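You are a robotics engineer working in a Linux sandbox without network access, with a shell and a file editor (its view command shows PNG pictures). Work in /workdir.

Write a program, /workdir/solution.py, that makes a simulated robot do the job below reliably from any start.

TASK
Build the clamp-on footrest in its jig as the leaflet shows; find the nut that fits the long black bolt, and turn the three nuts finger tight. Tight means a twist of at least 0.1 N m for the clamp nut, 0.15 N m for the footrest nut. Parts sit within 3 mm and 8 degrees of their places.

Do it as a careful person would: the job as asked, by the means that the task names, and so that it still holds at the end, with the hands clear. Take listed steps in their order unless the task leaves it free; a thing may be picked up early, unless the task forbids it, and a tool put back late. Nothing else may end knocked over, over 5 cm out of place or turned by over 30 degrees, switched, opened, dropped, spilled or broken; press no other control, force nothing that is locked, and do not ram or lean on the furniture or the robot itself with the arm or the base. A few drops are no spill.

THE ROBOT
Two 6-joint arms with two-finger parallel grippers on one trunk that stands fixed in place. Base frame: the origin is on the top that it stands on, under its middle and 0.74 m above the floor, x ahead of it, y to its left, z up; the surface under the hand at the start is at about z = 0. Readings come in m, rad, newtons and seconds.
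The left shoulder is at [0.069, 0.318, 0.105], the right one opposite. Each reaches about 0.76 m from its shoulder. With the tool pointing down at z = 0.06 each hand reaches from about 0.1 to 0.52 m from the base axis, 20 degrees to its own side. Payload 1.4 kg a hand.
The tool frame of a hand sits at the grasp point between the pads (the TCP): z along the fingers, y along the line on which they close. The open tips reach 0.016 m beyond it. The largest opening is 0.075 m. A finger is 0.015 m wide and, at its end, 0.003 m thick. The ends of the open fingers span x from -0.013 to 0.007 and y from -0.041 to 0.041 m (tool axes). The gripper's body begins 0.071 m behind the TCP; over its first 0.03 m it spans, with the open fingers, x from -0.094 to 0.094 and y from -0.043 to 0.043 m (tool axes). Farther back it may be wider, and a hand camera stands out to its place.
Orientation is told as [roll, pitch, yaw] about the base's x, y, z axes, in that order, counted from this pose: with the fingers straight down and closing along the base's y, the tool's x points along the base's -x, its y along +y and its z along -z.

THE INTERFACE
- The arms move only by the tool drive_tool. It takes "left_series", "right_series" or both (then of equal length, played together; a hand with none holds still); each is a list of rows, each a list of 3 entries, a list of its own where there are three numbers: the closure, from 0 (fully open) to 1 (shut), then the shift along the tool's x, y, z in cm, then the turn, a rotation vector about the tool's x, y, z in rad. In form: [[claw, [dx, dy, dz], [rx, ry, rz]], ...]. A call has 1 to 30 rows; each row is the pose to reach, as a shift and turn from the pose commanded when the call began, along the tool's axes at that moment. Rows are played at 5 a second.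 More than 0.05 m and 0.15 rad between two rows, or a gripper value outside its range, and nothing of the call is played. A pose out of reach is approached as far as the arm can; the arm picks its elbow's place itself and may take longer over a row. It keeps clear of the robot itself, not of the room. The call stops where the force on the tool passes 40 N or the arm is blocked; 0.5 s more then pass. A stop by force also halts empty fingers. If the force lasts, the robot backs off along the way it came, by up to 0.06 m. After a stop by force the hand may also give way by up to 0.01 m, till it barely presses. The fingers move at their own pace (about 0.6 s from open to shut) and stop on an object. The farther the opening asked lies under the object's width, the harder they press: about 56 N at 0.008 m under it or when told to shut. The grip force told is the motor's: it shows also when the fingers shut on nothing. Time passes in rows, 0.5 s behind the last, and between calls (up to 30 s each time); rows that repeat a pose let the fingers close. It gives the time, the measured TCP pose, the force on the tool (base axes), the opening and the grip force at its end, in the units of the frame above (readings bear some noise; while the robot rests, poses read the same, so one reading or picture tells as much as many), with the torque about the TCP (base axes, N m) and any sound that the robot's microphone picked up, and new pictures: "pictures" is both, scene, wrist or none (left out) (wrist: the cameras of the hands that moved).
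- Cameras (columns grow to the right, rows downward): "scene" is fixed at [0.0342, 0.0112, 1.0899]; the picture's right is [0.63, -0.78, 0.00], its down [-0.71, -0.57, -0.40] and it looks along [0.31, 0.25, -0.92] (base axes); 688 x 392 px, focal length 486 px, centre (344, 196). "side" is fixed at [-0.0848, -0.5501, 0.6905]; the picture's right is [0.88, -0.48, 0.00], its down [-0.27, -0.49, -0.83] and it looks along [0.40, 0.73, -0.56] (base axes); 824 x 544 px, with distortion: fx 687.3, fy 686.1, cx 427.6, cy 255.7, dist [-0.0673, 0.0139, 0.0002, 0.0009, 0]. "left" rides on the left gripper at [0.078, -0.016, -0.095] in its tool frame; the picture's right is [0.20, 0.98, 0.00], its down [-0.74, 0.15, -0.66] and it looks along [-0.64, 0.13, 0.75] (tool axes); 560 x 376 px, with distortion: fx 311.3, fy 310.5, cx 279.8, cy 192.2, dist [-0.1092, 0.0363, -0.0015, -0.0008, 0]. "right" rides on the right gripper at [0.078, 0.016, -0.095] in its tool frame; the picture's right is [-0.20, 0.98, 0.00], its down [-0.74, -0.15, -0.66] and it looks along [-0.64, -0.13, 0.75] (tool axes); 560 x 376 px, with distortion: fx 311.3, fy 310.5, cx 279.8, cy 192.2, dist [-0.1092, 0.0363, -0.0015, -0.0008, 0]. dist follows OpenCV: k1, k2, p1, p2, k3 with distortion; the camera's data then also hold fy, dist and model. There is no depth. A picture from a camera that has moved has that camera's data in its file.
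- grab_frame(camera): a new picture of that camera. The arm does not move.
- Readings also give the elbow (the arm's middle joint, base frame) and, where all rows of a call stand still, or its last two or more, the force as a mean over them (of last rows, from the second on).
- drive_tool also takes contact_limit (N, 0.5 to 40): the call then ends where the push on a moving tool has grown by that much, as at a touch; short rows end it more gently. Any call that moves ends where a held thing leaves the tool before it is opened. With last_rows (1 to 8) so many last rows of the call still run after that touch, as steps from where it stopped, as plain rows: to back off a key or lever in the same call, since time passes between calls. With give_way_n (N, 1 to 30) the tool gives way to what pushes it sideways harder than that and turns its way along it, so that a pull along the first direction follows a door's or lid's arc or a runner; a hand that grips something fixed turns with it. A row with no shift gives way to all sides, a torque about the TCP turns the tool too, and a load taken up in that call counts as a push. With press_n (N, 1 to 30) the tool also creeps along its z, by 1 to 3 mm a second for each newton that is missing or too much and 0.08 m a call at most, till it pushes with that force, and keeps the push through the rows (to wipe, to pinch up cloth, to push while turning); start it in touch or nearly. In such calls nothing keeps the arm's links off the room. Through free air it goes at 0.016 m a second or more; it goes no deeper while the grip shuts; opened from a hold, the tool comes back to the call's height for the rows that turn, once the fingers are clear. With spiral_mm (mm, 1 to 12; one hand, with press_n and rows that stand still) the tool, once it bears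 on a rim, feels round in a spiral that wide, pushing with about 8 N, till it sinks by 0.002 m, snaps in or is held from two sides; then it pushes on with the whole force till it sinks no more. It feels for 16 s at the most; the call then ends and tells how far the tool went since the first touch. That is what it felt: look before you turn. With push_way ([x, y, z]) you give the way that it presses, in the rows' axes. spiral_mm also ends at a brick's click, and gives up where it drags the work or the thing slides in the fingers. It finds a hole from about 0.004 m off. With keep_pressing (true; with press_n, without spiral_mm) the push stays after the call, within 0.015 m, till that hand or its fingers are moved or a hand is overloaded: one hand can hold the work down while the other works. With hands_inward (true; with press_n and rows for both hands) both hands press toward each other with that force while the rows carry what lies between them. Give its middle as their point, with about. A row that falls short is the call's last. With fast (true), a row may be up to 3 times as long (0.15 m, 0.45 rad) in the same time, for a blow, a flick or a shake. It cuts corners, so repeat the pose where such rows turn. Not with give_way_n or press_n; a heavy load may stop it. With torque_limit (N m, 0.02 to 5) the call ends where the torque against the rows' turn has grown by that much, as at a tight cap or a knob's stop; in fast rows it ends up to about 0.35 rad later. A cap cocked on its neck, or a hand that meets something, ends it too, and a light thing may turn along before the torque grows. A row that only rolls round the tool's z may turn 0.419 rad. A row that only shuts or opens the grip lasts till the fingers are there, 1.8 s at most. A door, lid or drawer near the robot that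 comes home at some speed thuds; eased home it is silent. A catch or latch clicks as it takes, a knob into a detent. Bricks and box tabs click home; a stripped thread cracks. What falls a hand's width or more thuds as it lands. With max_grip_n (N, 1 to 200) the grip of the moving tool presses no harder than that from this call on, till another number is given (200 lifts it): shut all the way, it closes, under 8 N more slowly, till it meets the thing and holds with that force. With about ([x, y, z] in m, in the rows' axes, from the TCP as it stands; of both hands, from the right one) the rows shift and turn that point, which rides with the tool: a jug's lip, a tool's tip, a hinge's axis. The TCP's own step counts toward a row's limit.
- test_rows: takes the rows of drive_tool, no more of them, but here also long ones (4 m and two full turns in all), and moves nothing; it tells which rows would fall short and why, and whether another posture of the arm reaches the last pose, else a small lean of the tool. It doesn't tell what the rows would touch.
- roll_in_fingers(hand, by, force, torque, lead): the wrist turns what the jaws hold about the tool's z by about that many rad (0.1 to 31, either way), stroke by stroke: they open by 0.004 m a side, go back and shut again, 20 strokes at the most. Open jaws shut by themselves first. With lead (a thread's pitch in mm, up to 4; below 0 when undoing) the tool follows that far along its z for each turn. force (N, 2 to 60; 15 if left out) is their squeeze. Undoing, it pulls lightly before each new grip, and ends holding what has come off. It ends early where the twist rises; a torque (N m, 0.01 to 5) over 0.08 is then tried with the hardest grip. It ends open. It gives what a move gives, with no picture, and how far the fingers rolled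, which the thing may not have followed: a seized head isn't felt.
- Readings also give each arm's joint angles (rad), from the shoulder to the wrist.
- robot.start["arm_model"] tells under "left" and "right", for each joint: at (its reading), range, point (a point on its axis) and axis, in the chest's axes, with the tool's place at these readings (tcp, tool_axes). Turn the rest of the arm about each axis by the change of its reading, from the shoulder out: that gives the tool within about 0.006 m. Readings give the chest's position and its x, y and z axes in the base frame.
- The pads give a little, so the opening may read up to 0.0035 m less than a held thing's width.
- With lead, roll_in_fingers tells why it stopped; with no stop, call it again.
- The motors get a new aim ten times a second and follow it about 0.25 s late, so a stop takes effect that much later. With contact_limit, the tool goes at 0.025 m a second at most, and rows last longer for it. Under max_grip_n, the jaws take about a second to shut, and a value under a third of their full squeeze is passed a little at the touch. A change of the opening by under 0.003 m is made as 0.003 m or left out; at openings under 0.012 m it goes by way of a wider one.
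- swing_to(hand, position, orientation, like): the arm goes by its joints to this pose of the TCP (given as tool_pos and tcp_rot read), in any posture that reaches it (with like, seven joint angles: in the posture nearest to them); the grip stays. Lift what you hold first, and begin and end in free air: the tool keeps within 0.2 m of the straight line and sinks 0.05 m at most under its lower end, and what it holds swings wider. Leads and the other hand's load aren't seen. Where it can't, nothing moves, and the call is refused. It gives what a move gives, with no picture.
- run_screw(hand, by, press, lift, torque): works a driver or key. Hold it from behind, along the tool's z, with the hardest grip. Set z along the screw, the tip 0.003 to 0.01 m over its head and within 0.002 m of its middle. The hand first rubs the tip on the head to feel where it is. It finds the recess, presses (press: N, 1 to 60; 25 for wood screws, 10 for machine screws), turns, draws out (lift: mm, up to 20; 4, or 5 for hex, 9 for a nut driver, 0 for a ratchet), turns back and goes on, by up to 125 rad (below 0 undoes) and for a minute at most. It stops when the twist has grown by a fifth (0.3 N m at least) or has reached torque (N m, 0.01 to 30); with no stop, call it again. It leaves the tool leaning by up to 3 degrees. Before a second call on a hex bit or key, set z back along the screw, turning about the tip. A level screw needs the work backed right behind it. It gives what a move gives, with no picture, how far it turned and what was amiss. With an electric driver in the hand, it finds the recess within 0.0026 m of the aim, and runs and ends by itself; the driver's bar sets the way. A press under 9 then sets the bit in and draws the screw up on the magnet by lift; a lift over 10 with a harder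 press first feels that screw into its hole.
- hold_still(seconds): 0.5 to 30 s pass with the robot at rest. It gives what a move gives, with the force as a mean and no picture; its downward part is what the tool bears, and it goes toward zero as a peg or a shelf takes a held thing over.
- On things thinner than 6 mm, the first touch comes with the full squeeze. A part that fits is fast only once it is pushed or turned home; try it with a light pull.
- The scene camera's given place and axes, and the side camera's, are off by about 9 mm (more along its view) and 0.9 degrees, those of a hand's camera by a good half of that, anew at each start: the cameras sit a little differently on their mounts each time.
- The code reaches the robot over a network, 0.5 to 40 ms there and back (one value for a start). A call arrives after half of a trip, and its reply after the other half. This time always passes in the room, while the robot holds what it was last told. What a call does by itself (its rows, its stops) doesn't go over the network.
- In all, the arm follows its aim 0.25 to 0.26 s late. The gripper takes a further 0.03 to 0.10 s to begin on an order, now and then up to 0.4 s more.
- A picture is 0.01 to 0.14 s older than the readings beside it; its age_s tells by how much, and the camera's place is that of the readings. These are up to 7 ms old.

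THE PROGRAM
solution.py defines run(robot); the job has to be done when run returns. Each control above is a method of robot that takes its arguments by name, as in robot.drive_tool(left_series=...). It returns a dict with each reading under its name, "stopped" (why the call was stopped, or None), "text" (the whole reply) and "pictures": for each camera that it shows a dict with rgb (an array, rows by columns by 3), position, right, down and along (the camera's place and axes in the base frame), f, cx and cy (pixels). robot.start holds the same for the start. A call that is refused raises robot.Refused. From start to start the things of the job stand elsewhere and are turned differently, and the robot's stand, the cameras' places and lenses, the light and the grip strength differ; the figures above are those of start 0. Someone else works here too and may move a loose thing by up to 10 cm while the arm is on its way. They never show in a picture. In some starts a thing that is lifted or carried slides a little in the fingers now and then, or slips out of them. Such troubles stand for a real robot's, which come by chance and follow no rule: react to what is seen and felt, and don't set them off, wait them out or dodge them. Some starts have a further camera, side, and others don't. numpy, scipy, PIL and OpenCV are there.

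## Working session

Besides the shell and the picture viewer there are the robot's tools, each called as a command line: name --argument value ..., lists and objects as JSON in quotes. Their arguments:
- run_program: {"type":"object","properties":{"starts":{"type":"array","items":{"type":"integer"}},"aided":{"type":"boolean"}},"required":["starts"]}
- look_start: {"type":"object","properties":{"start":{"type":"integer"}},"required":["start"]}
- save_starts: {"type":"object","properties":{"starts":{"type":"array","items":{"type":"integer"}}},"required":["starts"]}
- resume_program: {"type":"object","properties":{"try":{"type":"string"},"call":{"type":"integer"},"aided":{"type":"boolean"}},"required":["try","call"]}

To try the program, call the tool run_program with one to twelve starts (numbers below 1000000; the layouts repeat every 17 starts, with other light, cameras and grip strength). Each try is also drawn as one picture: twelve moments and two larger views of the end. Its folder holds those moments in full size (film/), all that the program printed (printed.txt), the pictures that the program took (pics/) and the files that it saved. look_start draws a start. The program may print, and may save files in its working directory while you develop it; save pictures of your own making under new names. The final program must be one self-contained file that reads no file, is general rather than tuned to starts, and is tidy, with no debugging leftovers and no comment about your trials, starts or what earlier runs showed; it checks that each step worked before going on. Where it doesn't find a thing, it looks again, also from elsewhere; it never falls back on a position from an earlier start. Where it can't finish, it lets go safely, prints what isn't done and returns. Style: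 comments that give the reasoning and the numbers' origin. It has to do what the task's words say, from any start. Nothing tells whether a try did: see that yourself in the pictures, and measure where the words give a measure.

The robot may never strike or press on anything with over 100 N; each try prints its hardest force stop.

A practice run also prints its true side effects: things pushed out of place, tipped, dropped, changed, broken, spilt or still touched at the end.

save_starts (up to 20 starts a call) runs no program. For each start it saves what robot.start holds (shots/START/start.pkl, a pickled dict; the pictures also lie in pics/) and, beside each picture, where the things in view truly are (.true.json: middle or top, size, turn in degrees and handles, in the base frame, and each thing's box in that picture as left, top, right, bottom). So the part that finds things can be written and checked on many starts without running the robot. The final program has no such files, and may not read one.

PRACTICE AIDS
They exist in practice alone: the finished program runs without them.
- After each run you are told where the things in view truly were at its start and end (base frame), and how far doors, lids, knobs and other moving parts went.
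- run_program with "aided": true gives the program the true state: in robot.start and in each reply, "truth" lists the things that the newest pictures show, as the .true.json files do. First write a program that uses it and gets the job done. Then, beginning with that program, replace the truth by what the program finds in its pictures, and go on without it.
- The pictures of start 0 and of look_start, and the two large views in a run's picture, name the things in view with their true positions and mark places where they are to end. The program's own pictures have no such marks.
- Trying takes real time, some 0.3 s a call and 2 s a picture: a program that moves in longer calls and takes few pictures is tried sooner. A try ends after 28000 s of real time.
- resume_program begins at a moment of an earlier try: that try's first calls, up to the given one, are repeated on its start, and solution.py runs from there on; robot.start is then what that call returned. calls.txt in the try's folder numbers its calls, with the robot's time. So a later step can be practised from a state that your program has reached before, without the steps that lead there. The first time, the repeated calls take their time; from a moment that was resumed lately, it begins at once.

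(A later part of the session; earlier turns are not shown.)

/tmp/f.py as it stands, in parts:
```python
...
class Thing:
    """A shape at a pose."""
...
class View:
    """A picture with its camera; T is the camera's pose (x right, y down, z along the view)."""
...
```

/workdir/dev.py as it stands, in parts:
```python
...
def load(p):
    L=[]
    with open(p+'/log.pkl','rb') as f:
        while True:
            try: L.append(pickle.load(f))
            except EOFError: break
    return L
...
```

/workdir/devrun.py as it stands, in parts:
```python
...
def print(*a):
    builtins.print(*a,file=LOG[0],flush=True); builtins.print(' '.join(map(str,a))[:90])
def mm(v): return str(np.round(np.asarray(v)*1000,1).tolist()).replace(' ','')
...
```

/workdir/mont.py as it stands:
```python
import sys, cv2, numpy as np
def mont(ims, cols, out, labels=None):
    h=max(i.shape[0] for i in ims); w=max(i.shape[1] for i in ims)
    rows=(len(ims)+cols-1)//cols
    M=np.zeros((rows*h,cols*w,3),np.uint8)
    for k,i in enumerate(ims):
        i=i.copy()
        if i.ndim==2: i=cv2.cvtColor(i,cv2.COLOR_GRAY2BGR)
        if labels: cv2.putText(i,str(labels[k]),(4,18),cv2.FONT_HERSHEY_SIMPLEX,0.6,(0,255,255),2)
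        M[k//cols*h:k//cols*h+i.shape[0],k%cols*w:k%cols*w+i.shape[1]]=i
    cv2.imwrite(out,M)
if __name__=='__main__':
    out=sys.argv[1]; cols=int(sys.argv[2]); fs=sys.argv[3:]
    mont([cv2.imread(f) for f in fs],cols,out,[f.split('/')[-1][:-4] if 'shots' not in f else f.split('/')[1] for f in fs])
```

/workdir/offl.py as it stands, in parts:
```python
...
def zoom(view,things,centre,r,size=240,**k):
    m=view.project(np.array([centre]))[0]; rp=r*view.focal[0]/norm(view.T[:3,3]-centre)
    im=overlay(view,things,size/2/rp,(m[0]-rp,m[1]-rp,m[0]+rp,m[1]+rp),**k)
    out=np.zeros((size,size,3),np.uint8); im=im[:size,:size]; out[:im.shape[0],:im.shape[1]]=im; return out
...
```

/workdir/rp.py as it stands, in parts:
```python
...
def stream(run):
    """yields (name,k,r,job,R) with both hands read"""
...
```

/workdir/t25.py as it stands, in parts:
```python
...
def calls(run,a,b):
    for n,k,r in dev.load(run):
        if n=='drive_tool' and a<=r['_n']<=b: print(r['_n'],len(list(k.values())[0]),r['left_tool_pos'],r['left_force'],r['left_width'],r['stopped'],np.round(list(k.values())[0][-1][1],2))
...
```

```bash
cd /workdir; cat src/h_find.py
```

```text
# ---------------------------------------------------------------------------------- finding parts

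DARK, GREY, RED, BRASS, PAPER, BARE = range(6)
SILVER_NUTS = ("footrest nut", "oversize nut", "undersize nut")
# For each kind: its colour, and the turn about its z after which it looks the same (0: any).
LOOKS = {"bolt": (DARK, PI / 3), "U-bolt": (GREY, PI), "tube": (RED, PI), "saddle": (GREY, PI),
         "bracket": (DARK, 2 * PI), "rubber": (DARK, 0), "washer": (GREY, 0), "clamp nut": (BRASS, PI / 3),
         "puck": (BRASS, 0), "leaflet": (PAPER, 2 * PI), **{kind: (GREY, PI / 3) for kind in SILVER_NUTS}}
BLOCKS = {"bracket": "rest", "washer": "puck"}


def resting(kind, turn=np.eye(4), lift=0):
    """The pose of a part, so turned, with its middle over the origin and its lowest point at this height."""
    x, y, _ = turn[:3, :3] @ SHAPES[kind].centre
    return pose((-x, -y, lift - apply(turn, SHAPES[kind].corners)[:, 2].min())) @ turn


def lying_of(thing):
    """The resting pose with a thing's present tilt."""
    return resting(thing.kind, pose(turn=turn_of(inv(thing.place) @ thing.T)))


def laid_out(kind):
    """The ways in which a part may be laid out: level, and some of them on a block or half off it."""
    turns = {"bracket": [about("x", s * a) for s in (-1, 1) for a in (0.35, 0.48, 0.6)] + [*about("y", (-0.1, 0.1))],
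             "washer": [about("z", yaw) @ about("x", a) for yaw in np.arange(0, 2 * PI, PI / 4) for a in (0.35, 0.55)]}
    level = [resting(kind, lift=0.003 * (kind == "U-bolt"))]        # that one stands in a holder
    return level + [resting(kind, lift=0.01)] * (kind in BLOCKS) + [resting(kind, turn) for turn in turns.get(kind, [])]


def fallen(kind):
    """The ways in which a part may lie after a fall, with its length along x: on its side, and upside down."""
    if "nut" in kind:       # on its flange's rim and the top of a flat
        side = resting(kind, about("y", PI / 2 + 0.27) @ about("z", PI / 6))
        return [*(about("z", np.arange(0, 2 * PI, PI / 6)) @ side), resting(kind, about("y", PI))]
    side = {"bolt": about("y", PI / 2 + 0.035) @ about("z", PI / 6), "U-bolt": about("y", PI / 2) @ about("z", PI / 2),
            "rubber": about("y", PI / 2), "saddle": about("x", PI / 2), "bracket": about("x", PI / 2)}.get(kind)
    upturned = [resting(kind, about("x", PI))] * (kind == "saddle")
    return [] if side is None else [*(about("z", (0, PI)) @ resting(kind, side)), *upturned]


def righted(kind, lying):
    """The resting poses in which a part that has fallen over may be put down, to get it upright.

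    Near the table the gripper can lean by 0.7 rad either way. That is enough for a squat part, which falls
    the rest of the way by itself, and is turned twice if it is upside down. The bracket only has to topple.
    """
    turn = {"saddle": 1.3, "clamp nut": 1.3, "footrest nut": 1.3, "bracket": 0.6}.get(kind)
    if not turn or tilt_of(lying) < 1:
        return [resting(kind)]
    axis = np.cross(lying[:3, 2], (0, 0, 1))
    axis = unit(axis) if norm(axis) > 0.3 else lying[:3, 0 if kind == "saddle" else 1]
    return [resting(kind, pose(turn=turn * axis) @ pose(turn=turn_of(lying)))]


def ramp(value, none, full):
    return np.clip((value - none) / (full - none), 0, 1)


def tones(rgb):
    """Logarithms of brightness, of red over blue and of red over green: light only adds to them."""
    log = np.log(cv2.GaussianBlur(rgb, (0, 0), 0.8).astype(np.float32) + 4)
    return np.dstack([log.mean(2), log[..., 0] - log[..., 2], log[..., 0] - log[..., 1]])


def table_tone(views, jig):
    """The tones of the mat round the jig, in this camera and this light."""
    around = apply(jig, np.vstack([ring(r, 0, n=40) for r in (105, 125)]) * MM)
    pixels = [view.project(around) for view in views]
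    return np.median(np.vstack([view.read(tones(view.rgb), at[view.shows(at)]) for view, at in zip(views, pixels)]), 0)


def colours(view):
    """How much each pixel looks like each colour, from 0 to 1.

    Against the table, red over blue is -0.4 on grey, black and white things, -0.95 on the jig and
    +0.15 on brass; brightness is -0.4 to -1.4 on black, -0.3 to 0.4 on steel and 0.6 on paper;
    red over green is +1 on the tube. Brass differs so little that it is told by its contrasts.
    """
    light, warm, red = np.moveaxis(tones(view.rgb) - view.hand.table.astype(np.float32), 2, 0)
    table = (abs(warm) < 0.12) & ~view.blind
    light = light - (np.median(light[table]) if table.mean() > 0.05 else 0)
    neutral = ramp(warm, -0.1, -0.25) * ramp(warm, -0.8, -0.6)
    black = np.maximum(ramp(light, -0.15, -0.45) * ramp(warm, -0.03, -0.18), ramp(light, -0.6, -0.9))
    busy = np.sqrt(cv2.GaussianBlur((light - cv2.GaussianBlur(light, (0, 0), 3)) ** 2, (0, 0), 1.5))
    return np.dstack([black * ramp(warm, -0.8, -0.6), neutral * ramp(light, -0.8, -0.45), ramp(red, 0.3, 0.55),
                      ramp(busy, 0.03, 0.1) * ramp(warm, -0.15, 0) * ramp(red, 0.15, 0.06),
                      neutral * ramp(light, 0, 0.3),
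                      ramp(abs(warm), 0.2, 0.12) * ramp(busy, 0.035, 0.02)]).astype(np.float32)


class Chart:
    """The colours of the space over the table, at a few heights, averaged over some views.

    A point inside a thing has the thing's colour from every side, and a point beside it has not.
    """
    STEP = 2.5 * MM
    LEVELS = np.array([2, 6, 12, 24, 45, 65, 95]) * MM

    def __init__(self, bench, views, centre, half):
        self.views = views
        n = 4 * int(half / self.STEP / 2)
        self.corner = centre[:2] - (n - 1) / 2 * self.STEP
        coarse = (np.arange(n // 4) * 4 + 1.5) * self.STEP
        points = grid(self.LEVELS, self.corner[0] + coarse, self.corner[1] + coarse)[:, [1, 2, 0]]
        total = np.zeros((len(self.LEVELS), n, n, 7), np.float32)
        for view in views:
            robot = bench.robot_in(view)
            image = np.dstack([colours(view) * ~robot[..., None], np.where(robot, 0.15, 1)])
            image = (image * ~view.blind[..., None]).astype(np.float32)
            local = apply(inv(view.T), points).reshape(len(self.LEVELS), n // 4, n // 4, 3)
            for level, at in zip(total, local):
                pixels = cv2.resize(view.pixels(at).astype(np.float32), (n, n))
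                weight = cv2.resize(((at[..., 2] > 0.03) / (0.04 + (at ** 2).sum(2))).astype(np.float32), (n, n))
                for part in (slice(0, 4), slice(4, 7)):
                    level[..., part] += cv2.remap(np.ascontiguousarray(image[..., part]), pixels, None,
                                                  cv2.INTER_LINEAR) * weight[..., None]
        self.shares = total[..., :6] / (total[..., 6:] + 0.5)

    def place(self, cell):
        return np.r_[self.corner + np.multiply(cell, self.STEP), 0]

    def at(self, points, colour, level=0):
        cells = np.round((points[..., :2] - self.corner) / self.STEP).astype(int)
        inside = ((cells >= 0) & (cells < self.shares.shape[1])).all(-1)
        cells = cells.clip(0, self.shares.shape[1] - 1)
        return inside * self.shares[level, cells[..., 0], cells[..., 1], colour]

    def bare(self):
        """Points of the table, 2 cm apart, with nothing within 3 cm."""
        clear = ndimage.minimum_filter(ndimage.uniform_filter(self.shares[0, ..., BARE], 5), 21, mode="constant") > 0.5
        return self.corner + np.argwhere(clear[::8, ::8]) * 8 * self.STEP

    def peaks(self, kind, rest, yaws, count, known=()):
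        """Poses (the rest pose, turned and shifted) at which the kind's colour fills its shape and no more.

        They lie where bare table is near, and outside of the known things.
        """
        shape, colour = SHAPES[kind], LOOKS[kind][0]
        margin = 0.02 if kind == "leaflet" else 0.007
        reach = int((norm(apply(rest, shape.corners)[:, :2], axis=1).max() + margin) / self.STEP) + 1
        steps = np.arange(-reach, reach + 1) * self.STEP
        points = grid(self.LEVELS, steps, steps)[:, [1, 2, 0]]
        distance = shape.distance(apply(inv(rest), points), 2 * margin).reshape(-1, len(steps), len(steps))
        inside = distance < 0.5 * MM
        beside = (distance > 0.35 * margin) & (distance < margin)
        if kind == "leaflet":       # only its front counts; behind it is the wall
            front = (points[:, 0] < 0.05).reshape(distance.shape) & (self.LEVELS < 0.03)[:, None, None]
            inside, beside = inside & front, beside & front
        beside &= inside.any((1, 2), keepdims=True)
        kernels = (inside / inside.sum() - beside / beside.sum()).astype(np.float32)
        scores = []
        for yaw in yaws:
            turn = cv2.getRotationMatrix2D((reach, reach), np.degrees(yaw), 1)
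            scores.append(sum(cv2.filter2D(np.ascontiguousarray(level[..., colour]), -1,
                                           cv2.warpAffine(kernel, turn, kernel.shape), borderType=cv2.BORDER_CONSTANT)
                              for level, kernel in zip(self.shares, kernels) if kernel.any()))
        score, turn = np.max(scores, 0), np.argmax(scores, 0)
        score *= ndimage.uniform_filter(self.shares[0, ..., BARE], 33) > 0.12
        cells = np.argwhere((score == ndimage.maximum_filter(score, 61 if kind == "leaflet" else 9)) & (score > 0.1))
        found = []
        for cell in sorted(map(tuple, cells), key=lambda cell: -score[cell]):
            thing = Thing(kind, pose(self.place(cell)) @ about("z", yaws[turn[cell]]) @ rest)
            thing.rest, thing.score = rest, score[cell]
            foot = thing.centre[None] * (1, 1, 0) + (0, 0, 0.003)
            if all(other.shape.distance(apply(inv(other.T), foot), 0.01) > 0.002 for other in known):
                found.append(thing)
            if len(found) == count:
                break
        return found

    def best_views(self, thing, count):
        """The nearest views that show most of the thing."""
        def merit(view):
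            local = apply(inv(view.T) @ thing.T, thing.shape.points[::5])
            share = (view.shows(view.pixels(local)) & (local[:, 2] > 0.03)).mean()
            return (share > 0.6) * share ** 2 / norm(local.mean(0))
        return sorted(filter(merit, self.views), key=merit)[::-1][:count]


def freedom(thing):
    """The doubt in a loose thing's pose. Only one that leans on a block may have any height and tilt."""
    aslant = 0.05 < tilt_of(thing.rest) < 1
    return np.array([2 * MM, 2 * MM, 2 * MM * aslant, 0.1 * aslant, 0.1 * aslant, 0.1])


def agreement(thing, views, others):
    """A thing's score. The views disagree by as much as the nuts differ in size, so each gets its own shift."""
    return np.mean([scan(thing, [view], square(3 * MM, 0.5 * MM), others=others)[1] for view in views] or 0)


def refine(kind, place, rests, views, others=()):
    """The thing of this kind that fits best near a place, lying in one of these ways."""
    trials, span = [], 6 * MM + 0.09 * SHAPES[kind].radius
    for rest in rests:
        period = LOOKS[kind][1] if abs(rest[2, 2]) > 0.99 else 0 if SHAPES[kind].radius < 0.02 else PI
        yaws = np.arange(0, PI / 3, PI / 12) if 0 < period < 2 else np.arange(-0.1, 0.11, 0.05) if period else [0]
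        thing = Thing(kind, place @ rest)
        turns = inv(rest) @ about("z", np.r_[yaws, np.add(yaws, PI)] if kind == "bracket" else yaws) @ rest
        thing.T, thing.score = scan(thing, views, square(span, 1 * MM), turns, others)
        thing.rests, thing.rest = rests, rest
        trials.append(thing)
    trials = sorted(trials, key=lambda thing: -thing.score)[:3]
    for thing in trials:
        if thing.score > 0.12:
            thing.T = locate(thing, views, freedom(thing), (3, 3, 2, 2), others)
        thing.score = agreement(thing, views, others)
    return max(trials, key=lambda thing: thing.score - 0.03 * (tilt_of(thing.rest) > 0.05))


def candidates(chart, kind, known, may_have_fallen=False):
    """The things of this kind that the chart and its pictures suggest."""
    groups = [laid_out(kind)]
    if may_have_fallen and "nut" in kind:       # these make the same blot however they lie
        groups[0] += fallen(kind)
    elif may_have_fallen and fallen(kind):
        groups = [groups[0] + fallen(kind)[2:], fallen(kind)[:2]]
    found = []
    for rests in groups:
        yaws = [0] if LOOKS[kind][1] < 2 and tilt_of(rests[0]) < 1 else np.arange(0, PI, PI / 16)
        for blot in chart.peaks(kind, rests[0], yaws, 10, known):
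            views = chart.best_views(blot, 4)
            found.append(refine(kind, blot.place, rests, views))
            found[-1].score = (found[-1].score + 0.5 * blot.score) * min(len(views) / 3, 1)
    return found


def find(chart, kinds, known):
    """The likeliest thing of each of these kinds, as far as there is one. Each place goes to what fits it best."""
    found, wanted = [], list(kinds)
    for thing in sorted((thing for kind in sorted(set(kinds)) for thing in candidates(chart, kind, known)),
                        key=lambda thing: -thing.score):
        if thing.kind in wanted and not any(overlap(thing, other) for other in found):
            wanted.remove(thing.kind)
            found.append(thing)
    return found


def find_leaflets(chart, jig):
    """The leaflet behind the jig, and more of them assumed on both sides, where the chart does not reach."""
    found = chart.peaks("leaflet", np.eye(4), np.arange(-0.24, 0.25, 0.03), 3)
    for leaflet in found:       # by its colour it seems a centimetre or two too near; its edges tell better
        leaflet.T, leaflet.score = scan(leaflet, chart.views, square(24 * MM, 2 * MM) + (0.01, 0, 0),
                                        about("z", np.arange(-0.1, 0.11, 0.01)), [jig])
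    for best in sorted(found, key=lambda leaflet: -leaflet.score)[:1]:
        if best.score > 0.4:
            T = best.T @ pose((-5 * MM, 0, 0))
            return [Thing("leaflet", T)] + [Thing("leaflet", pose(T[:3, 3] + (0, y, 0))) for y in (-0.94, -0.52, 0.52)]
    return []


def find_block(thing, yaw, views, others):
    """The block that a thing lies or leans on, which stands square to the jig; or None."""
    shape, best = SHAPES[BLOCKS[thing.kind]], None
    for shift in square(thing.shape.radius + shape.radius, 10 * MM):
        block = Thing(BLOCKS[thing.kind], pose(thing.centre * (1, 1, 0) + shift) @ about("z", yaw))
        if overlap(block, thing, -8 * MM):
            block.T, block.score = scan(block, views, square(5 * MM, 1 * MM), others=[thing, *others])
            if block.score > (best.score if best else 0.25) and not any(overlap(block, other) for other in others):
                best = block
    return best


def overlap(a, b, depth=1 * MM):
    return any(p.shape.distance(apply(inv(p.T) @ q.T, q.shape.points[::7]), 0.01).min() < -depth
               for p, q in ((a, b), (b, a))) or norm((a.centre - b.centre)[:2]) < 0.008
```

```bash
cd /workdir; cat t25.py; cat ry.py; grep -n "" runs/026_start74/notes.txt | sed -n '/checkpoint 8/,$p' | cut -c1-170 | head -50
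```

```text
from rp import *; mm=lib.mm
def calls(run,a,b):
    for n,k,r in dev.load(run):
        if n=='drive_tool' and a<=r['_n']<=b: print(r['_n'],len(list(k.values())[0]),r['left_tool_pos'],r['left_force'],r['left_width'],r['stopped'],np.round(list(k.values())[0][-1][1],2))
if __name__=='__main__':
    calls('runs/023_start56',346,353)
    L=dev.load('runs/023_start49'); R=Fake(L[0][2]); job=Job(R); r=[r for n,k,r in L if 'left_joint angles' in r][-1]
    for h in job.hands: h.read(r)
    print(job.hand.q,job.helper.q); B=job.bench; T,J=truth(49); B.lean=9; B.leaflets=[]
    B.things=[Thing('jig',pose(J),JIG)]+true_things('start49',pose(J))
    print(B.clearance(job.hand,np.array([job.hand.q,PARKED])), B.clearance(job.helper,np.array([job.helper.q,PARKED])))
    try: print(B.route(job.hand,PARKED))
    except Trouble as t: print(t)
# replays a run's replies to the present code
from rp import *; mm=lib.mm
class End(BaseException): pass
class Replay:
    class Refused(Exception): pass
    def __init__(s,run,first=0,last=1e9):
        s.f=open(run+'/log.pkl','rb'); s.start=pickle.load(s.f)[2]; s.first=first; s.stop=last; s.n=0
    def note(s,*a,**k): pass
    def __getattr__(s,name):
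        def f(**k):
            if name=='test_rows' and getattr(s,'free',0) is True: return {'text':''}
            while True:
                try: n,_,r=pickle.load(s.f)
                except EOFError: raise End
                if not n.startswith('note') and r['_n']>s.first and (n!='test_rows' or name==n): break
            if n!=name or r['_n']>s.stop: print('diverged',n,name,r['_n']); raise End
            s.last=r; return r
        return f
def job_at(run,ck=None,last=1e9):
    run=glob.glob('runs/'+run)[0]; R=Replay(run,0,last)
    if ck is None: return Job(R),R
    job=dev.restore(run[5:]+'/s%d'%ck,R,vars(lib)); R.first=R.n; dev.upgrade(job,ck); return job,R
def why(B,h,q,op=None,held=None):
    """clearance from each thing alone"""
    keep=B.things,B.leaflets,B.fixed; B.things=B.leaflets=B.fixed=[]; out={'none':B.clearance(h,q,op,held).min()}
    for i,t in enumerate(keep[0]+keep[1]+keep[2]):
        B.things=[t]; c=B.clearance(h,q,op,held).min()
        if c<out['none']: out[t.kind+mm(t.centre)]=c
    B.things,B.leaflets,B.fixed=keep; return {k:round(float(v)*1000,1) for k,v in out.items()}
162:checkpoint 8 call 761
163:inspect washer 3 [0.84 0.33 0.37 0.35] washer [378.2,15.8,-0.0] 0.0
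164:washer plan 0.34 pitch -0.3 [-1.5,0.0,15.9]
165: over 0.77 [0.0,0.0,0.0]
166: at [0.1,0.3,6.4] 0.2
167:Trouble: something is in the fingers' way at the washer
168:inspect washer 3 [0.86 0.32 0.38 0.32] washer [378.2,14.8,0.0] 0.0
169:washer plan 0.35 pitch -0.3 [-1.5,0.0,15.9]
170: over 0.76 [1.5,-0.5,0.0]
171: at [-2.3,0.3,9.5] 0.2
172:Trouble: something is in the fingers' way at the washer
173:inspect washer 3 [0.84 0.29 0.31 0.28] washer [378.5,15.2,-0.0] 0.0
174:inspect footrest nut 3 [0.4  0.62 0.43 0.56] footrest nut [458.0,-50.8,0.0] 0.0
175:inspect oversize nut 3 [0.53 0.55 0.67 0.45] oversize nut [317.1,3.2,0.0] 0.0
176:inspect undersize nut 3 [0.39 0.46 0.33 0.64] undersize nut [317.1,-56.6,-0.0] 0.0
177:seek washer 0.14 5 [('[259.0,124.0,6.9]', 0.2), ('[251.0,78.5,9.6]', 0.14), ('[425.8,167.9,10.6]', 0.13)]
178:seek washer 0.28 16 [('[346.9,-280.8,7.3]', 0.64), ('[342.0,-202.3,11.5]', 0.62), ('[361.4,-284.1,8.9]', 0.58)]
179:inspect washer 3 [0.38 0.19 0.23 0.16] washer [351.7,-277.7,5.7] 0.34
180: block [(np.float64(0.38), '[14.4,-412.8]')]
181:inspect washer 3 [0.38 0.2  0.21 0.23] washer [345.3,-272.6,7.6] 0.54
182:bring right washer 0.33 lean 0.35
183: over 0.34 [1.5,-3.0,0.0]
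184:Trouble: the right hand has come down on something
185:inspect washer 3 [0.45 0.19 0.22 0.19] washer [340.5,-266.9,7.5] 0.56
186:inspect washer 3 [0.48 0.21 0.23 0.18] washer [335.6,-268.8,7.5] 0.56
187:bring right washer 0.34 lean 0.37
188: over 0.31 [2.5,-5.0,0.0]
189: at [-3.0,2.0,7.4] 3.2
190:Trouble: something is in the fingers' way at the washer
191:inspect washer 3 [0.45 0.19 0.21 0.14] washer [333.6,-265.2,6.8] 0.56
192:washer plan 1.86 pitch -1.2 [-9.0,0.0,11.2]
193: over 0.49 [-1.5,2.0,0.0]
194: at [-1.4,2.8,-0.2] 3.0
195:Trouble: the fingers missed the washer: they read 0.0 mm
196:FAILED washer given up after 5 tries
```

```bash
cd /workdir; grep -n "" runs/026_start73/notes.txt | sed -n '/checkpoint 4/,/checkpoint 5/p' | cut -c1-150 | head -30; cat offl.py | head -70
```

```text
77:checkpoint 4 call 410
78:inspect bracket 3 [0.78] bracket [212.0,141.2,6.2] 0.08
79: block [(np.float64(0.49), '[-121.6,-5.4]')]
80:bracket plan 1.14 pitch -0.5 [23.8,0.0,12.6]
81: over 0.05 [-5.0,-4.0,0.0]
82:Trouble: the bracket has moved
83:inspect bracket 3 [0.24] bracket [201.7,130.3,-0.0] 0.0
84:seek bracket 0.14 4 [('[171.9,105.4,3.0]', 1.05), ('[183.8,106.1,15.0]', 0.43), ('[337.1,154.8,15.0]', 0.37)]
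85:inspect bracket 3 [0.76] bracket [173.0,104.4,0.0] 0.0
86:bracket plan 1.55 pitch -0.5 [23.8,0.0,16.1]
87: over 0.59 [2.5,-4.5,0.0]
88: at [-0.2,0.3,3.6] 0.4
89: held 0.55 0.49 0.5 -0.5
90: sight 0.68 S [0.4,-0.1,-2.0] [-9.3,-1.3,-20.9] arm [0.1,-2.4,-0.0] [0.7,-0.6,-1.5]
91: sight 0.74  [0.1,-0.0,-0.1] [1.5,-0.1,-0.3] arm [-0.5,-2.3,0.4] [1.1,-0.3,-1.6]
92:  miss [-0.3,0.1,1.5]
93: sight 0.76  [0.0,-0.0,-0.0] [-0.5,-0.2,0.5] arm [-0.8,-2.2,0.5] [1.1,-0.4,-1.6]
94:  miss [-0.2,-0.0,0.6]
95:  caught [0.0,-0.4,5.5] 0 [4.2, -0.2, 4.0]
96:  caught [1.0,-0.3,5.2] 1 [0.1, 0.1, 4.6]
97: sight 0.76  [0.1,0.1,-0.0] [-1.7,-3.4,2.6] arm [-1.5,-2.8,0.3] [1.0,-1.2,-1.7]
98:  in False [0.0,0.0,0.0] [-3.3,-0.8,-5.6]
99: sight 0.76  [0.0,-0.0,-0.1] [1.1,0.8,-0.4] arm [-1.4,-2.7,0.5] [1.5,-0.7,-2.0]
100:  miss [0.5,0.4,-0.0]
101: sight 0.76  [0.0,-0.0,-0.0] [0.9,0.7,-0.6] arm [-1.4,-2.6,0.8] [1.5,-0.5,-1.9]
102:  miss [0.0,0.7,0.5]
103:  caught [-0.2,-1.7,5.3] 0 [2.5, -1.4, 4.3]
104:  caught [0.2,-1.3,5.0] 1 [0.0, 0.5, 5.7]
105: sight 0.76  [0.1,0.1,0.0] [-0.7,-4.1,2.3] arm [-1.3,-2.8,0.3] [1.5,-0.9,-1.4]
106:  in False [0.0,0.0,0.0] [-0.7,0.5,-5.5]
# offline replay helpers
from lib import *
import lib,dev,json,pickle,glob,time,sys
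from mont import mont
np.set_printoptions(precision=2,suppress=True,linewidth=200)
def truth(layout):
    seen={}
    for c in ['scene','side','left','right']:
        for t in json.load(open(f'/workdir/shots/{layout%17}/pics/000_{c}.true.json'))['things']: seen[(t['name'],tuple(t['centre']))]=t
    N={'clamp u-bolt':'U-bolt','long black footrest bolt':'bolt','crash bar tube':'tube','clamp saddle':'saddle','footrest bracket':'bracket','footrest rubber':'rubber','footrest washer':'washer','clamp nut':'clamp nut','footrest nut':'footrest nut'}
    out=[(N[t['name']],np.array(t['centre']),t['yaw'],t['tilt']) for t in seen.values() if t['name'] in N]
    u=[o[1] for o in out if o[0]=='U-bolt'][0]
    out+=[('oversize nut',np.array([u[0]+.08,u[1]-.28,.008]),-50,0),('undersize nut',np.array([u[0]+.08,u[1]-.34,.007]),-70,0)]
    return out,np.array([u[0]+.115,u[1]-.152,0])
class Fake:
    def __init__(s,start): s.start=start
    def grab_frame(s,camera): return s.next
def replay(run):
    """views of the survey runs, calibrated"""
    L=dev.load(run); R=Fake(L[0][2]); hs=[Hand(R,s) for s in('left','right')]; B=Bench(hs); h=hs[0]; V=[]; jig=None
    for n,k,r in L[1:]:
        if 'left_joint angles' in r:
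            for g in hs: g.read(r)
        if n=='grab_frame':
            R.next=r
            if k['camera']=='left': V.append(h.look())
            elif k['camera']=='scene': scene=View(r['pictures']['scene'])
        if n=='note:jigviews':
            jig,found=calibrate(h,V,k['G'],False)
            for v in V: v.T=h.tool_at(v.q,v.play)@h.mount()
    return B,h,V,jig,scene
def bgr(rgb,gam=0.7): return np.clip(255*(rgb[...,::-1]/255.)**gam,0,255).astype(np.uint8)
def overlay(view,things,sc=1,crop=None,col=(0,0,255),gam=0.7):
    im=cv2.resize(bgr(view.rgb,gam),None,fx=sc,fy=sc,interpolation=cv2.INTER_CUBIC); U=[]
    for t in things:
        _,uv,_=view.edges(t.shape,inv(view.T)@t.T); U.append(uv)
        for p in (uv+.5)*sc-.5: cv2.circle(im,(int(round(p[0]*8)),int(round(p[1]*8))),6,col,-1,cv2.LINE_AA,3)
    if crop: x0,y0,x1,y1=[int(v*sc) for v in crop]; im=im[max(y0,0):y1,max(x0,0):x1]
    return im
def zoom(view,things,centre,r,size=240,**k):
    m=view.project(np.array([centre]))[0]; rp=r*view.focal[0]/norm(view.T[:3,3]-centre)
    im=overlay(view,things,size/2/rp,(m[0]-rp,m[1]-rp,m[0]+rp,m[1]+rp),**k)
    out=np.zeros((size,size,3),np.uint8); im=im[:size,:size]; out[:im.shape[0],:im.shape[1]]=im; return out
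def fast(run):
    """like replay, with the stored calibration"""
    L=dev.load(run); R=Fake(L[0][2]); hs=[Hand(R,s) for s in('left','right')]; B=Bench(hs); h=hs[0]; V=[]
    h.calibration,jig=pickle.load(open(run+'/cal.pkl','rb')); h.calibrated=True
    for n,k,r in L[1:]:
        if 'left_joint angles' in r:
            for g in hs: g.read(r)
        if n=='grab_frame' and k['camera']=='left': R.next=r; V.append(h.look())
    return B,h,V,jig
def true_things(run,jig):
    T,J=truth(int(run.split('start')[1])); G=jig@inv(pose(J)); out=[]
    for k,c,yaw,tilt in T:
        sh=SHAPES[k]; P=G@pose(c)@about('z',np.radians(yaw+(90 if k=='tube' else 0)))@pose(-sh.centre); t=Thing(k,P); t.tilt=tilt; out.append(t)
    return out
RUNS=sorted(glob.glob('/workdir/runs/00[67]_start*'))
def sights(run):
    L=dev.load(run); out=[]
    for i,(n,k,r) in enumerate(L):
        if n=='grab_frame': last=r
        if n=='note:sight': out.append((k,last))
    return out
def draw_sight(k,r,rad=0.045,size=300,off=(0,0,0),raw=False):
    v=View(next(iter(r['pictures'].values()))); v.T=k['camera']
    part=Thing(k['part'][0],k['camera']@inv(k['view'])@k['part'][1]); oth=[Thing(a,T,JIG if a=='jig' else None) for a,T in k['things']]
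    c=part.T[:3,3]+off; m=v.project(c[None])[0]; rp=rad*v.focal[0]/norm(v.T[:3,3]-c); sc=size/2/rp
    im=cv2.resize(bgr(v.rgb),None,fx=sc,fy=sc,interpolation=cv2.INTER_CUBIC); al=[part]+oth
    for t in [] if raw else al:
```

```bash
cd /workdir; cat > t37.py <<'EOF'
from rp import *; mm=lib.mm
# pictures at each "over", and the calls after
run='runs/'+sys.argv[1]; kind=sys.argv[2]; ims=[]; after=0
for n,k,r in stream(run):
    if n=='grab_frame': last=r; prev=None
    if n=='note:over' and k['part'][0]==kind and len(ims)<int(sys.argv[3]):
        v=View(next(iter(last['pictures'].values()))); v.T=k['view']; t=Thing(*k['part'])
        ims.append(zoom(v,[t],t.centre,float(sys.argv[4]),400)); after=int(sys.argv[5]); print('over',last['_n'],mm(t.T[:3,3]),mm(k['tool'][:3,3]))
    elif after and n=='drive_tool':
        after-=1; s='left' if 'left_series' in k else 'right'; print(' ',r['_n'],len(k[s+'_series']),r[s+'_tool_pos'],r[s+'_force'],r[s+'_width'],r['stopped'],np.round(k[s+'_series'][-1][1],2))
cv2.imwrite('v/a.png',np.hstack(ims))
EOF
python3 t37.py 026_start74 washer 2 0.05 5; cp v/a.png v/b.png;  python3 t37.py 026_start73 bracket 2 0.08 8; grep -n "Trouble" runs/026_start73/notes.txt
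```

```text
82:Trouble: the bracket has moved
169:Trouble: the bracket does not go in
176:Trouble: the left arm stopped: stopped in row 1 (left hand): the force on the tool passed its limit at 40 N (the readings are from after the stop); the commanded pose is now the measured one
181:Trouble: the left arm stopped: stopped in row 1 (left hand): the force on the tool passed its limit at 40 N (the readings are from after the stop); the commanded pose is now the measured oneTraceback (most recent call last):
  File "/workdir/t37.py", line 4, in <module>
    for n,k,r in stream(run):
        ^^^^^
ValueError: too many values to unpack (expected 3)
Traceback (most recent call last):
  File "/workdir/t37.py", line 4, in <module>
    for n,k,r in stream(run):
        ^^^^^
ValueError: too many values to unpack (expected 3)
```

View /workdir/v/b.png

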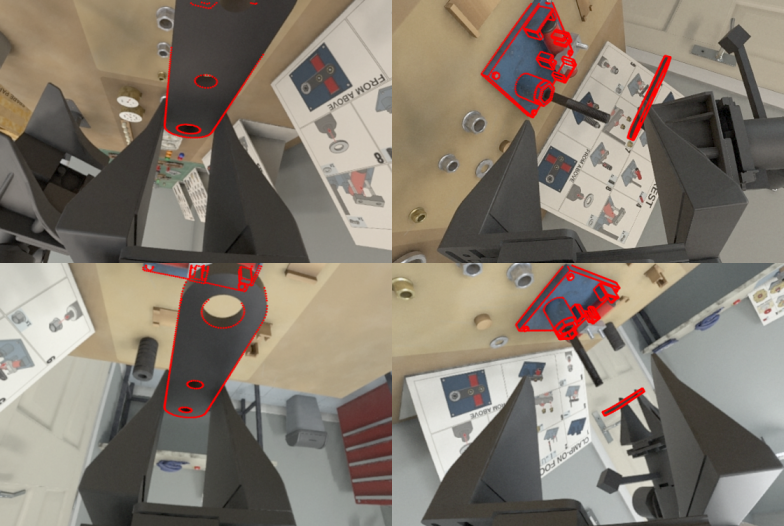

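```bash
cd /workdir; cat rp.py | head -40
```

```text
# offline replay of the sights
from offl import *
import re,os
N={'clamp u-bolt':'U-bolt','long black footrest bolt':'bolt','crash bar tube':'tube','clamp saddle':'saddle','footrest bracket':'bracket','footrest rubber':'rubber','footrest washer':'washer','clamp nut':'clamp nut','footrest nut':'footrest nut'}
class Rob:
    def __init__(s): s.pics={}; s.n=0; s.notes=[]
    def grab_frame(s,camera): return s.pics[camera]
    def note(s,tag,**k): s.notes.append(k)
lib.note=lambda *a,**k: None
lib.mm=lambda v: str(np.round(np.asarray(v)*1000,1).tolist()).replace(' ','')
def load_job(run):
    ck=run[5:]+'/s0'
    if not os.path.exists(run+'/s0.ck'): ck=re.search(r'resumed (\S+)',open(run+'/printed.txt').read())[1]
    R=Rob(); job=dev.restore(ck,R,vars(lib)); job.hand.other,job.helper.other=job.helper,job.hand
    return job,R
def stream(run):
    """yields (name,k,r,job,R) with both hands read"""
    job,R=load_job(run); f=open(run+'/log.pkl','rb')
    while True:
        try: n,k,r=pickle.load(f)
        except EOFError: return
        if 'left_joint angles' in r:
            for h in job.hands: h.read(r)
        if n=='grab_frame': R.pics[k['camera']]=r; R.last=r
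        yield n,k,r,job,R
def true_of(run,job,r,kind,near):
    J=truth(int(run.split('start')[1]))[1]; G=job.jig.T@inv(pose(J))
    tr=[(apply(G,np.array([t['centre']]))[0],t) for t in r.get('truth',[]) if N.get(t['name'])==kind]
    return min(tr,key=lambda p:norm(p[0]-near)) if tr else (np.full(3,np.nan),{'tilt':-1})
def replay(run,kinds=None):
    """runs Job.sight anew on each logged sight; yields (kind,first,old pose,new note,truth)"""
    first=True
    for n,k,r,job,R in stream(run):
        if n=='note:over': first=True
        if n=='note:sight2' and (not kinds or k['part'][0] in kinds):
            kind=k['part'][0]; h=job.hand
            if first:
                h.held=Thing(kind,k['before']); h.held_width=h.width; h.error=job.helper.error=np.eye(4)
                if kind=='rubber': h.held.shape=rubber_shape(h.width/MM,range(9,64,9))
            th=[Thing(a,T) for a,T in k['things'] if a!='jig']; job.seated=th
```

```bash
cd /workdir; sed -i 's/for n,k,r in stream(run):/for n,k,r,job,R in stream(run):/' t37.py; python3 t37.py 026_start74 washer 2 0.05 5; cp v/a.png v/b.png;  python3 t37.py 026_start73 bracket 3 0.08 0; sed -n '165,190p' runs/026_start73/notes.txt | cut -c1-140
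```

```text
over 773 [378.0,15.4,-0.0] [377.2,15.6,36.7]
  774 6 [0.3689, 0.0076, 0.0276] [-0.2, 0.8, 2.0] 0.042 None [0.58 0.11 1.53]
  775 3 [0.3691, 0.0086, 0.0262] [0.4, 0.4, 1.3] 0.042 None [-0.04  0.16  0.14]
  776 10 [0.3697, 0.0091, 0.0247] [0.5, -0.1, 9.6] 0.0418 None [0.19 0.14 1.08]
  777 2 [0.3697, 0.0091, 0.0247] [1.5, -2.1, 10.4] 0.0418 None [0. 0. 0.]
  778 11 [0.3676, 0.0117, 0.0503] [1.0, -0.2, -2.6] 0.042 None [-1.97 -0.27 -5.67]
over 794 [379.7,14.2,0.0] [378.4,15.3,34.0]
  795 5 [0.373, 0.0064, 0.0281] [-5.3, 2.8, 2.6] 0.0418 None [ 0.92 -0.22  1.96]
  796 3 [0.3738, 0.0066, 0.0285] [-6.1, 4.2, 1.6] 0.0418 None [ 0.18  0.6  -0.21]
  797 3 [0.3741, 0.007, 0.0289] [-1.0, -0.5, 3.2] 0.0418 None [ 0.3  -0.16 -0.45]
  798 12 [0.3742, 0.0071, 0.0277] [-0.2, -1.5, 12.1] 0.0418 None [ 0.72 -0.29  1.86]
  799 2 [0.3742, 0.0071, 0.0277] [-0.2, -0.1, 11.9] 0.0418 None [0. 0. 0.]
over 419 [207.3,137.1,6.0] [216.9,117.1,51.9]
over 451 [174.7,100.5,0.0] [174.2,82.6,39.0]
over 642 [176.3,94.2,0.0] [176.3,76.9,39.8]
  caught [-1.0,-0.9,5.3] 0 [3.8, 0.1, 4.7]
  caught [-0.9,-0.7,4.9] 1 [-0.9, -0.1, 5.0]
 sight 0.79  [-0.0,0.0,0.1] [-1.0,-3.2,1.5] arm [-1.8,-1.5,0.6] [2.0,-2.2,-1.0]
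  in False [-1.5,-0.7,0.0] [-1.2,0.1,-5.6]
Trouble: the bracket does not go in
put down bracket [174.8,99.4,0.0] 0.0
 held 0.80 0.79 0.0 -0.5
inspect bracket 3 [0.78] bracket [174.8,98.1,0.0] 0.0
bracket plan 1.55 pitch -0.5 [23.8,0.0,16.1]
 over 0.58 [2.5,-4.5,0.0]
 at [-0.1,-0.5,3.9] 0.4
Trouble: the left arm stopped: stopped in row 1 (left hand): the force on the tool passed its limit at 40 N (the readings are from after the
inspect bracket 3 [0.77] bracket [175.2,98.0,0.0] 0.0
bracket plan 2.06 pitch -0.4 [6.4,0.0,16.2]
 over 0.61 [2.5,-4.5,0.0]
 at [0.4,-1.1,3.6] 0.4
Trouble: the left arm stopped: stopped in row 1 (left hand): the force on the tool passed its limit at 40 N (the readings are from after the
inspect bracket 3 [0.76] bracket [176.7,97.7,0.0] 0.0
seek bracket 0.14 5 []
seek bracket 0.28 17 [('[99.7,261.1,15.0]', 0.41), ('[329.9,-147.9,13.0]', 0.38), ('[234.9,406.4,3.0]', 0.36)]
inspect bracket 3 [0.21] bracket [87.7,262.5,15.0] 1.57
inspect bracket 3 [0.26] bracket [319.9,-146.3,6.7] 0.47
inspect bracket 3 [0.18] bracket [233.5,410.2,0.0] 0.0
seek bracket 0.5 35 [('[445.4,489.0,13.0]', 0.42), ('[218.9,554.3,3.0]', 0.41), ('[257.1,545.8,13.0]', 0.37)]
inspect bracket 3 [0.16] bracket [451.6,497.8,-0.0] 0.0
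inspect bracket 3 [0.25] bracket [216.1,555.9,0.0] 0.0
```

View /workdir/v/b.png

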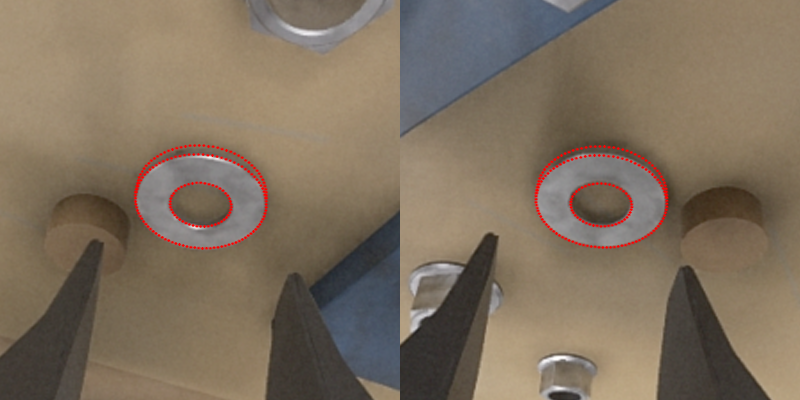

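View /workdir/v/a.png

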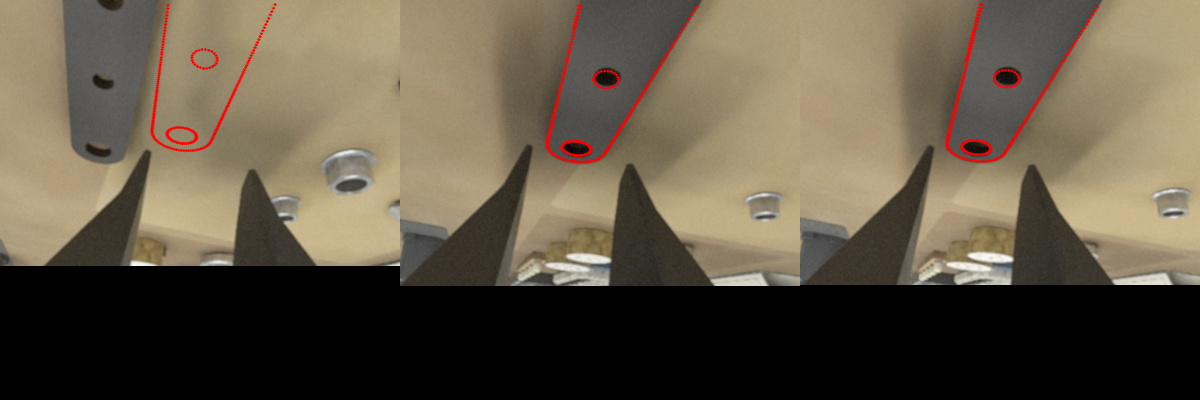

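```bash
cd /workdir; python3 - <<'EOF'
from t25 import *
calls('runs/026_start73',451,458); calls('runs/026_start73',642,650)
print()
for n,k,r in dev.load('runs/026_start73'):
    if n=='drive_tool' and r['stopped']: print(r['_n'],{a:b for a,b in k.items()},r['text'][:700]); break
EOF
sed -n '190,215p' runs/026_start73/notes.txt | cut -c1-140
```

```text
452 7 [0.1854, 0.0722, 0.0211] [-1.0, 0.9, 2.7] 0.0402 None [ 0.49 -0.04  2.03]
453 9 [0.1853, 0.072, 0.0174] [-0.1, 3.2, 11.8] 0.0398 None [ 0.5  -0.04  0.92]
454 2 [0.1857, 0.0709, 0.0175] [0.2, 3.9, 11.7] 0.0293 None [0. 0. 0.]
455 11 [0.1857, 0.0729, 0.0487] [0.2, -0.1, -4.2] 0.0293 None [-3.04  0.65 -4.56]
457 24 [0.3505, 0.2069, 0.1884] [-3.7, 0.3, -4.0] 0.0293 None [  5.78  17.94 -17.05]
458 30 [0.3509, 0.2068, 0.1888] [-4.0, -0.2, -4.7] 0.0293 None [ 41.24  40.47 -18.93]
643 7 [0.187, 0.0644, 0.0209] [1.6, -0.3, 2.4] 0.0402 None [ 0.59 -0.11  2.25]
644 9 [0.1873, 0.0647, 0.0177] [-0.4, 2.9, 13.1] 0.0398 None [0.69 0.19 0.83]
645 2 [0.1882, 0.0638, 0.0179] [-0.8, 0.8, 0.2] 0.0293 stopped in row 1 (left hand): the force on the tool passed its limit at 40 N (the readings are from after the stop); the commanded pose is now the measured one [0. 0. 0.]
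646 2 [0.1881, 0.0637, 0.018] [0.7, -0.2, 0.5] 0.0402 None [0. 0. 0.]
648 11 [0.1905, 0.0625, 0.0533] [0.5, -0.5, -3.2] 0.0402 None [-2.44  0.52 -3.63]
649 6 [0.1905, 0.0624, 0.0535] [0.1, -0.2, -2.7] 0.0402 None [-0.16  0.2   0.41]
650 2 [0.1906, 0.0623, 0.0537] [0.7, -0.8, -2.8] 0.0402 None [0. 0. 0.]

645 {'left_series': [[1.0, [0.0, 0.0, 0.0], [0.0, 0.0, 0.0]], [1.0, [0.0, 0.0, 0.0], [0.0, 0.0, 0.0]]], 'max_grip_n': 200} time: 1341.1
left_tool_pos: [0.1882, 0.0638, 0.0179]
left_tcp_rot: [0.052, -0.476, -1.543]
left_force: [-0.8, 0.8, 0.2]
left_mean force: [0.07, 2.56, 13.07]
left_moment: [0.03, -0.03, 0.01]
left_width: 0.0293
left_grip_force: 54.4
left_joint angles: [1.035, -0.173, 0.0, 2.447, 0.421, 1.393, -0.456]
left_elbow: [0.0469, 0.3221, 0.365]
right_tool_pos: [0.2358, -0.4816, 0.2152]
right_tcp_rot: [-0.002, -0.496, -0.798]
right_force: [0.3, 0.6, 0.9]
right_mean force: [0.77, -0.54, -0.59]
right_moment: [0.01, 0.01, -0.01]
right_width: 0.0749
right_grip_force: 0.1
right_joint angles: [-0.801, -0.3, 0.0, 1.745, 1.203, 1.571, -0.003]
right_elbow: [0.019, -0.2579, 0.357]
left joints allow a turn about t
inspect bracket 3 [0.25] bracket [216.1,555.9,0.0] 0.0
inspect bracket 3 [0.27] bracket [267.6,553.9,6.4] 0.45
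bring left bracket 0.37 lean 0.10
 over 0.61 [1.5,-2.0,0.0]
 at [-0.5,1.1,3.1] 0.5
 held 0.75 0.54 3.5 -0.5
put down bracket [298.2,443.8,0.0] 0.0
 held 0.74 0.54 2.0 -0.5
inspect bracket 3 [0.8] bracket [298.0,444.6,-0.0] 0.0
bracket plan 1.43 pitch 0.5 [27.1,0.0,16.0]
 over 0.68 [1.0,-0.5,0.0]
 at [-0.7,-1.0,4.2] 0.4
 held 0.75 0.75 0.0 -0.5
 sight 0.69 S [0.7,0.0,0.4] [-5.4,11.3,-9.6] arm [-1.2,-0.7,0.0] [1.6,0.3,-1.8]
 sight 0.70  [-0.0,-0.0,-0.1] [-0.7,3.6,-3.1] arm [-0.8,-0.4,0.7] [1.8,0.4,-2.0]
  miss [0.2,0.2,2.3]
 sight 0.72  [-0.0,-0.0,-0.0] [-0.7,2.6,-1.3] arm [-0.6,0.3,0.8] [1.9,0.4,-1.9]
  miss [-0.0,0.5,-0.4]
  caught [0.7,-4.0,5.4] 0 [1.5, -0.4, 2.8]
  caught [0.6,-3.7,5.0] 1 [0.3, 0.5, 3.4]
 sight 0.73  [-0.0,0.0,-0.1] [-1.6,2.9,-0.5] arm [-1.0,-0.8,0.5] [1.9,0.2,-1.9]
  in False [0.0,0.0,0.0] [0.1,1.0,-5.7]
 sight 0.75  [0.0,-0.0,-0.0] [0.1,-0.1,-0.6] arm [-0.9,-0.1,0.8] [2.1,0.5,-2.0]
  miss [0.9,1.2,0.6]
 sight 0.74  [0.0,-0.0,-0.0] [-0.9,1.1,-0.2] arm [-0.7,0.1,0.9] [2.2,0.6,-2.0]
  miss [-0.1,0.2,0.8]
```

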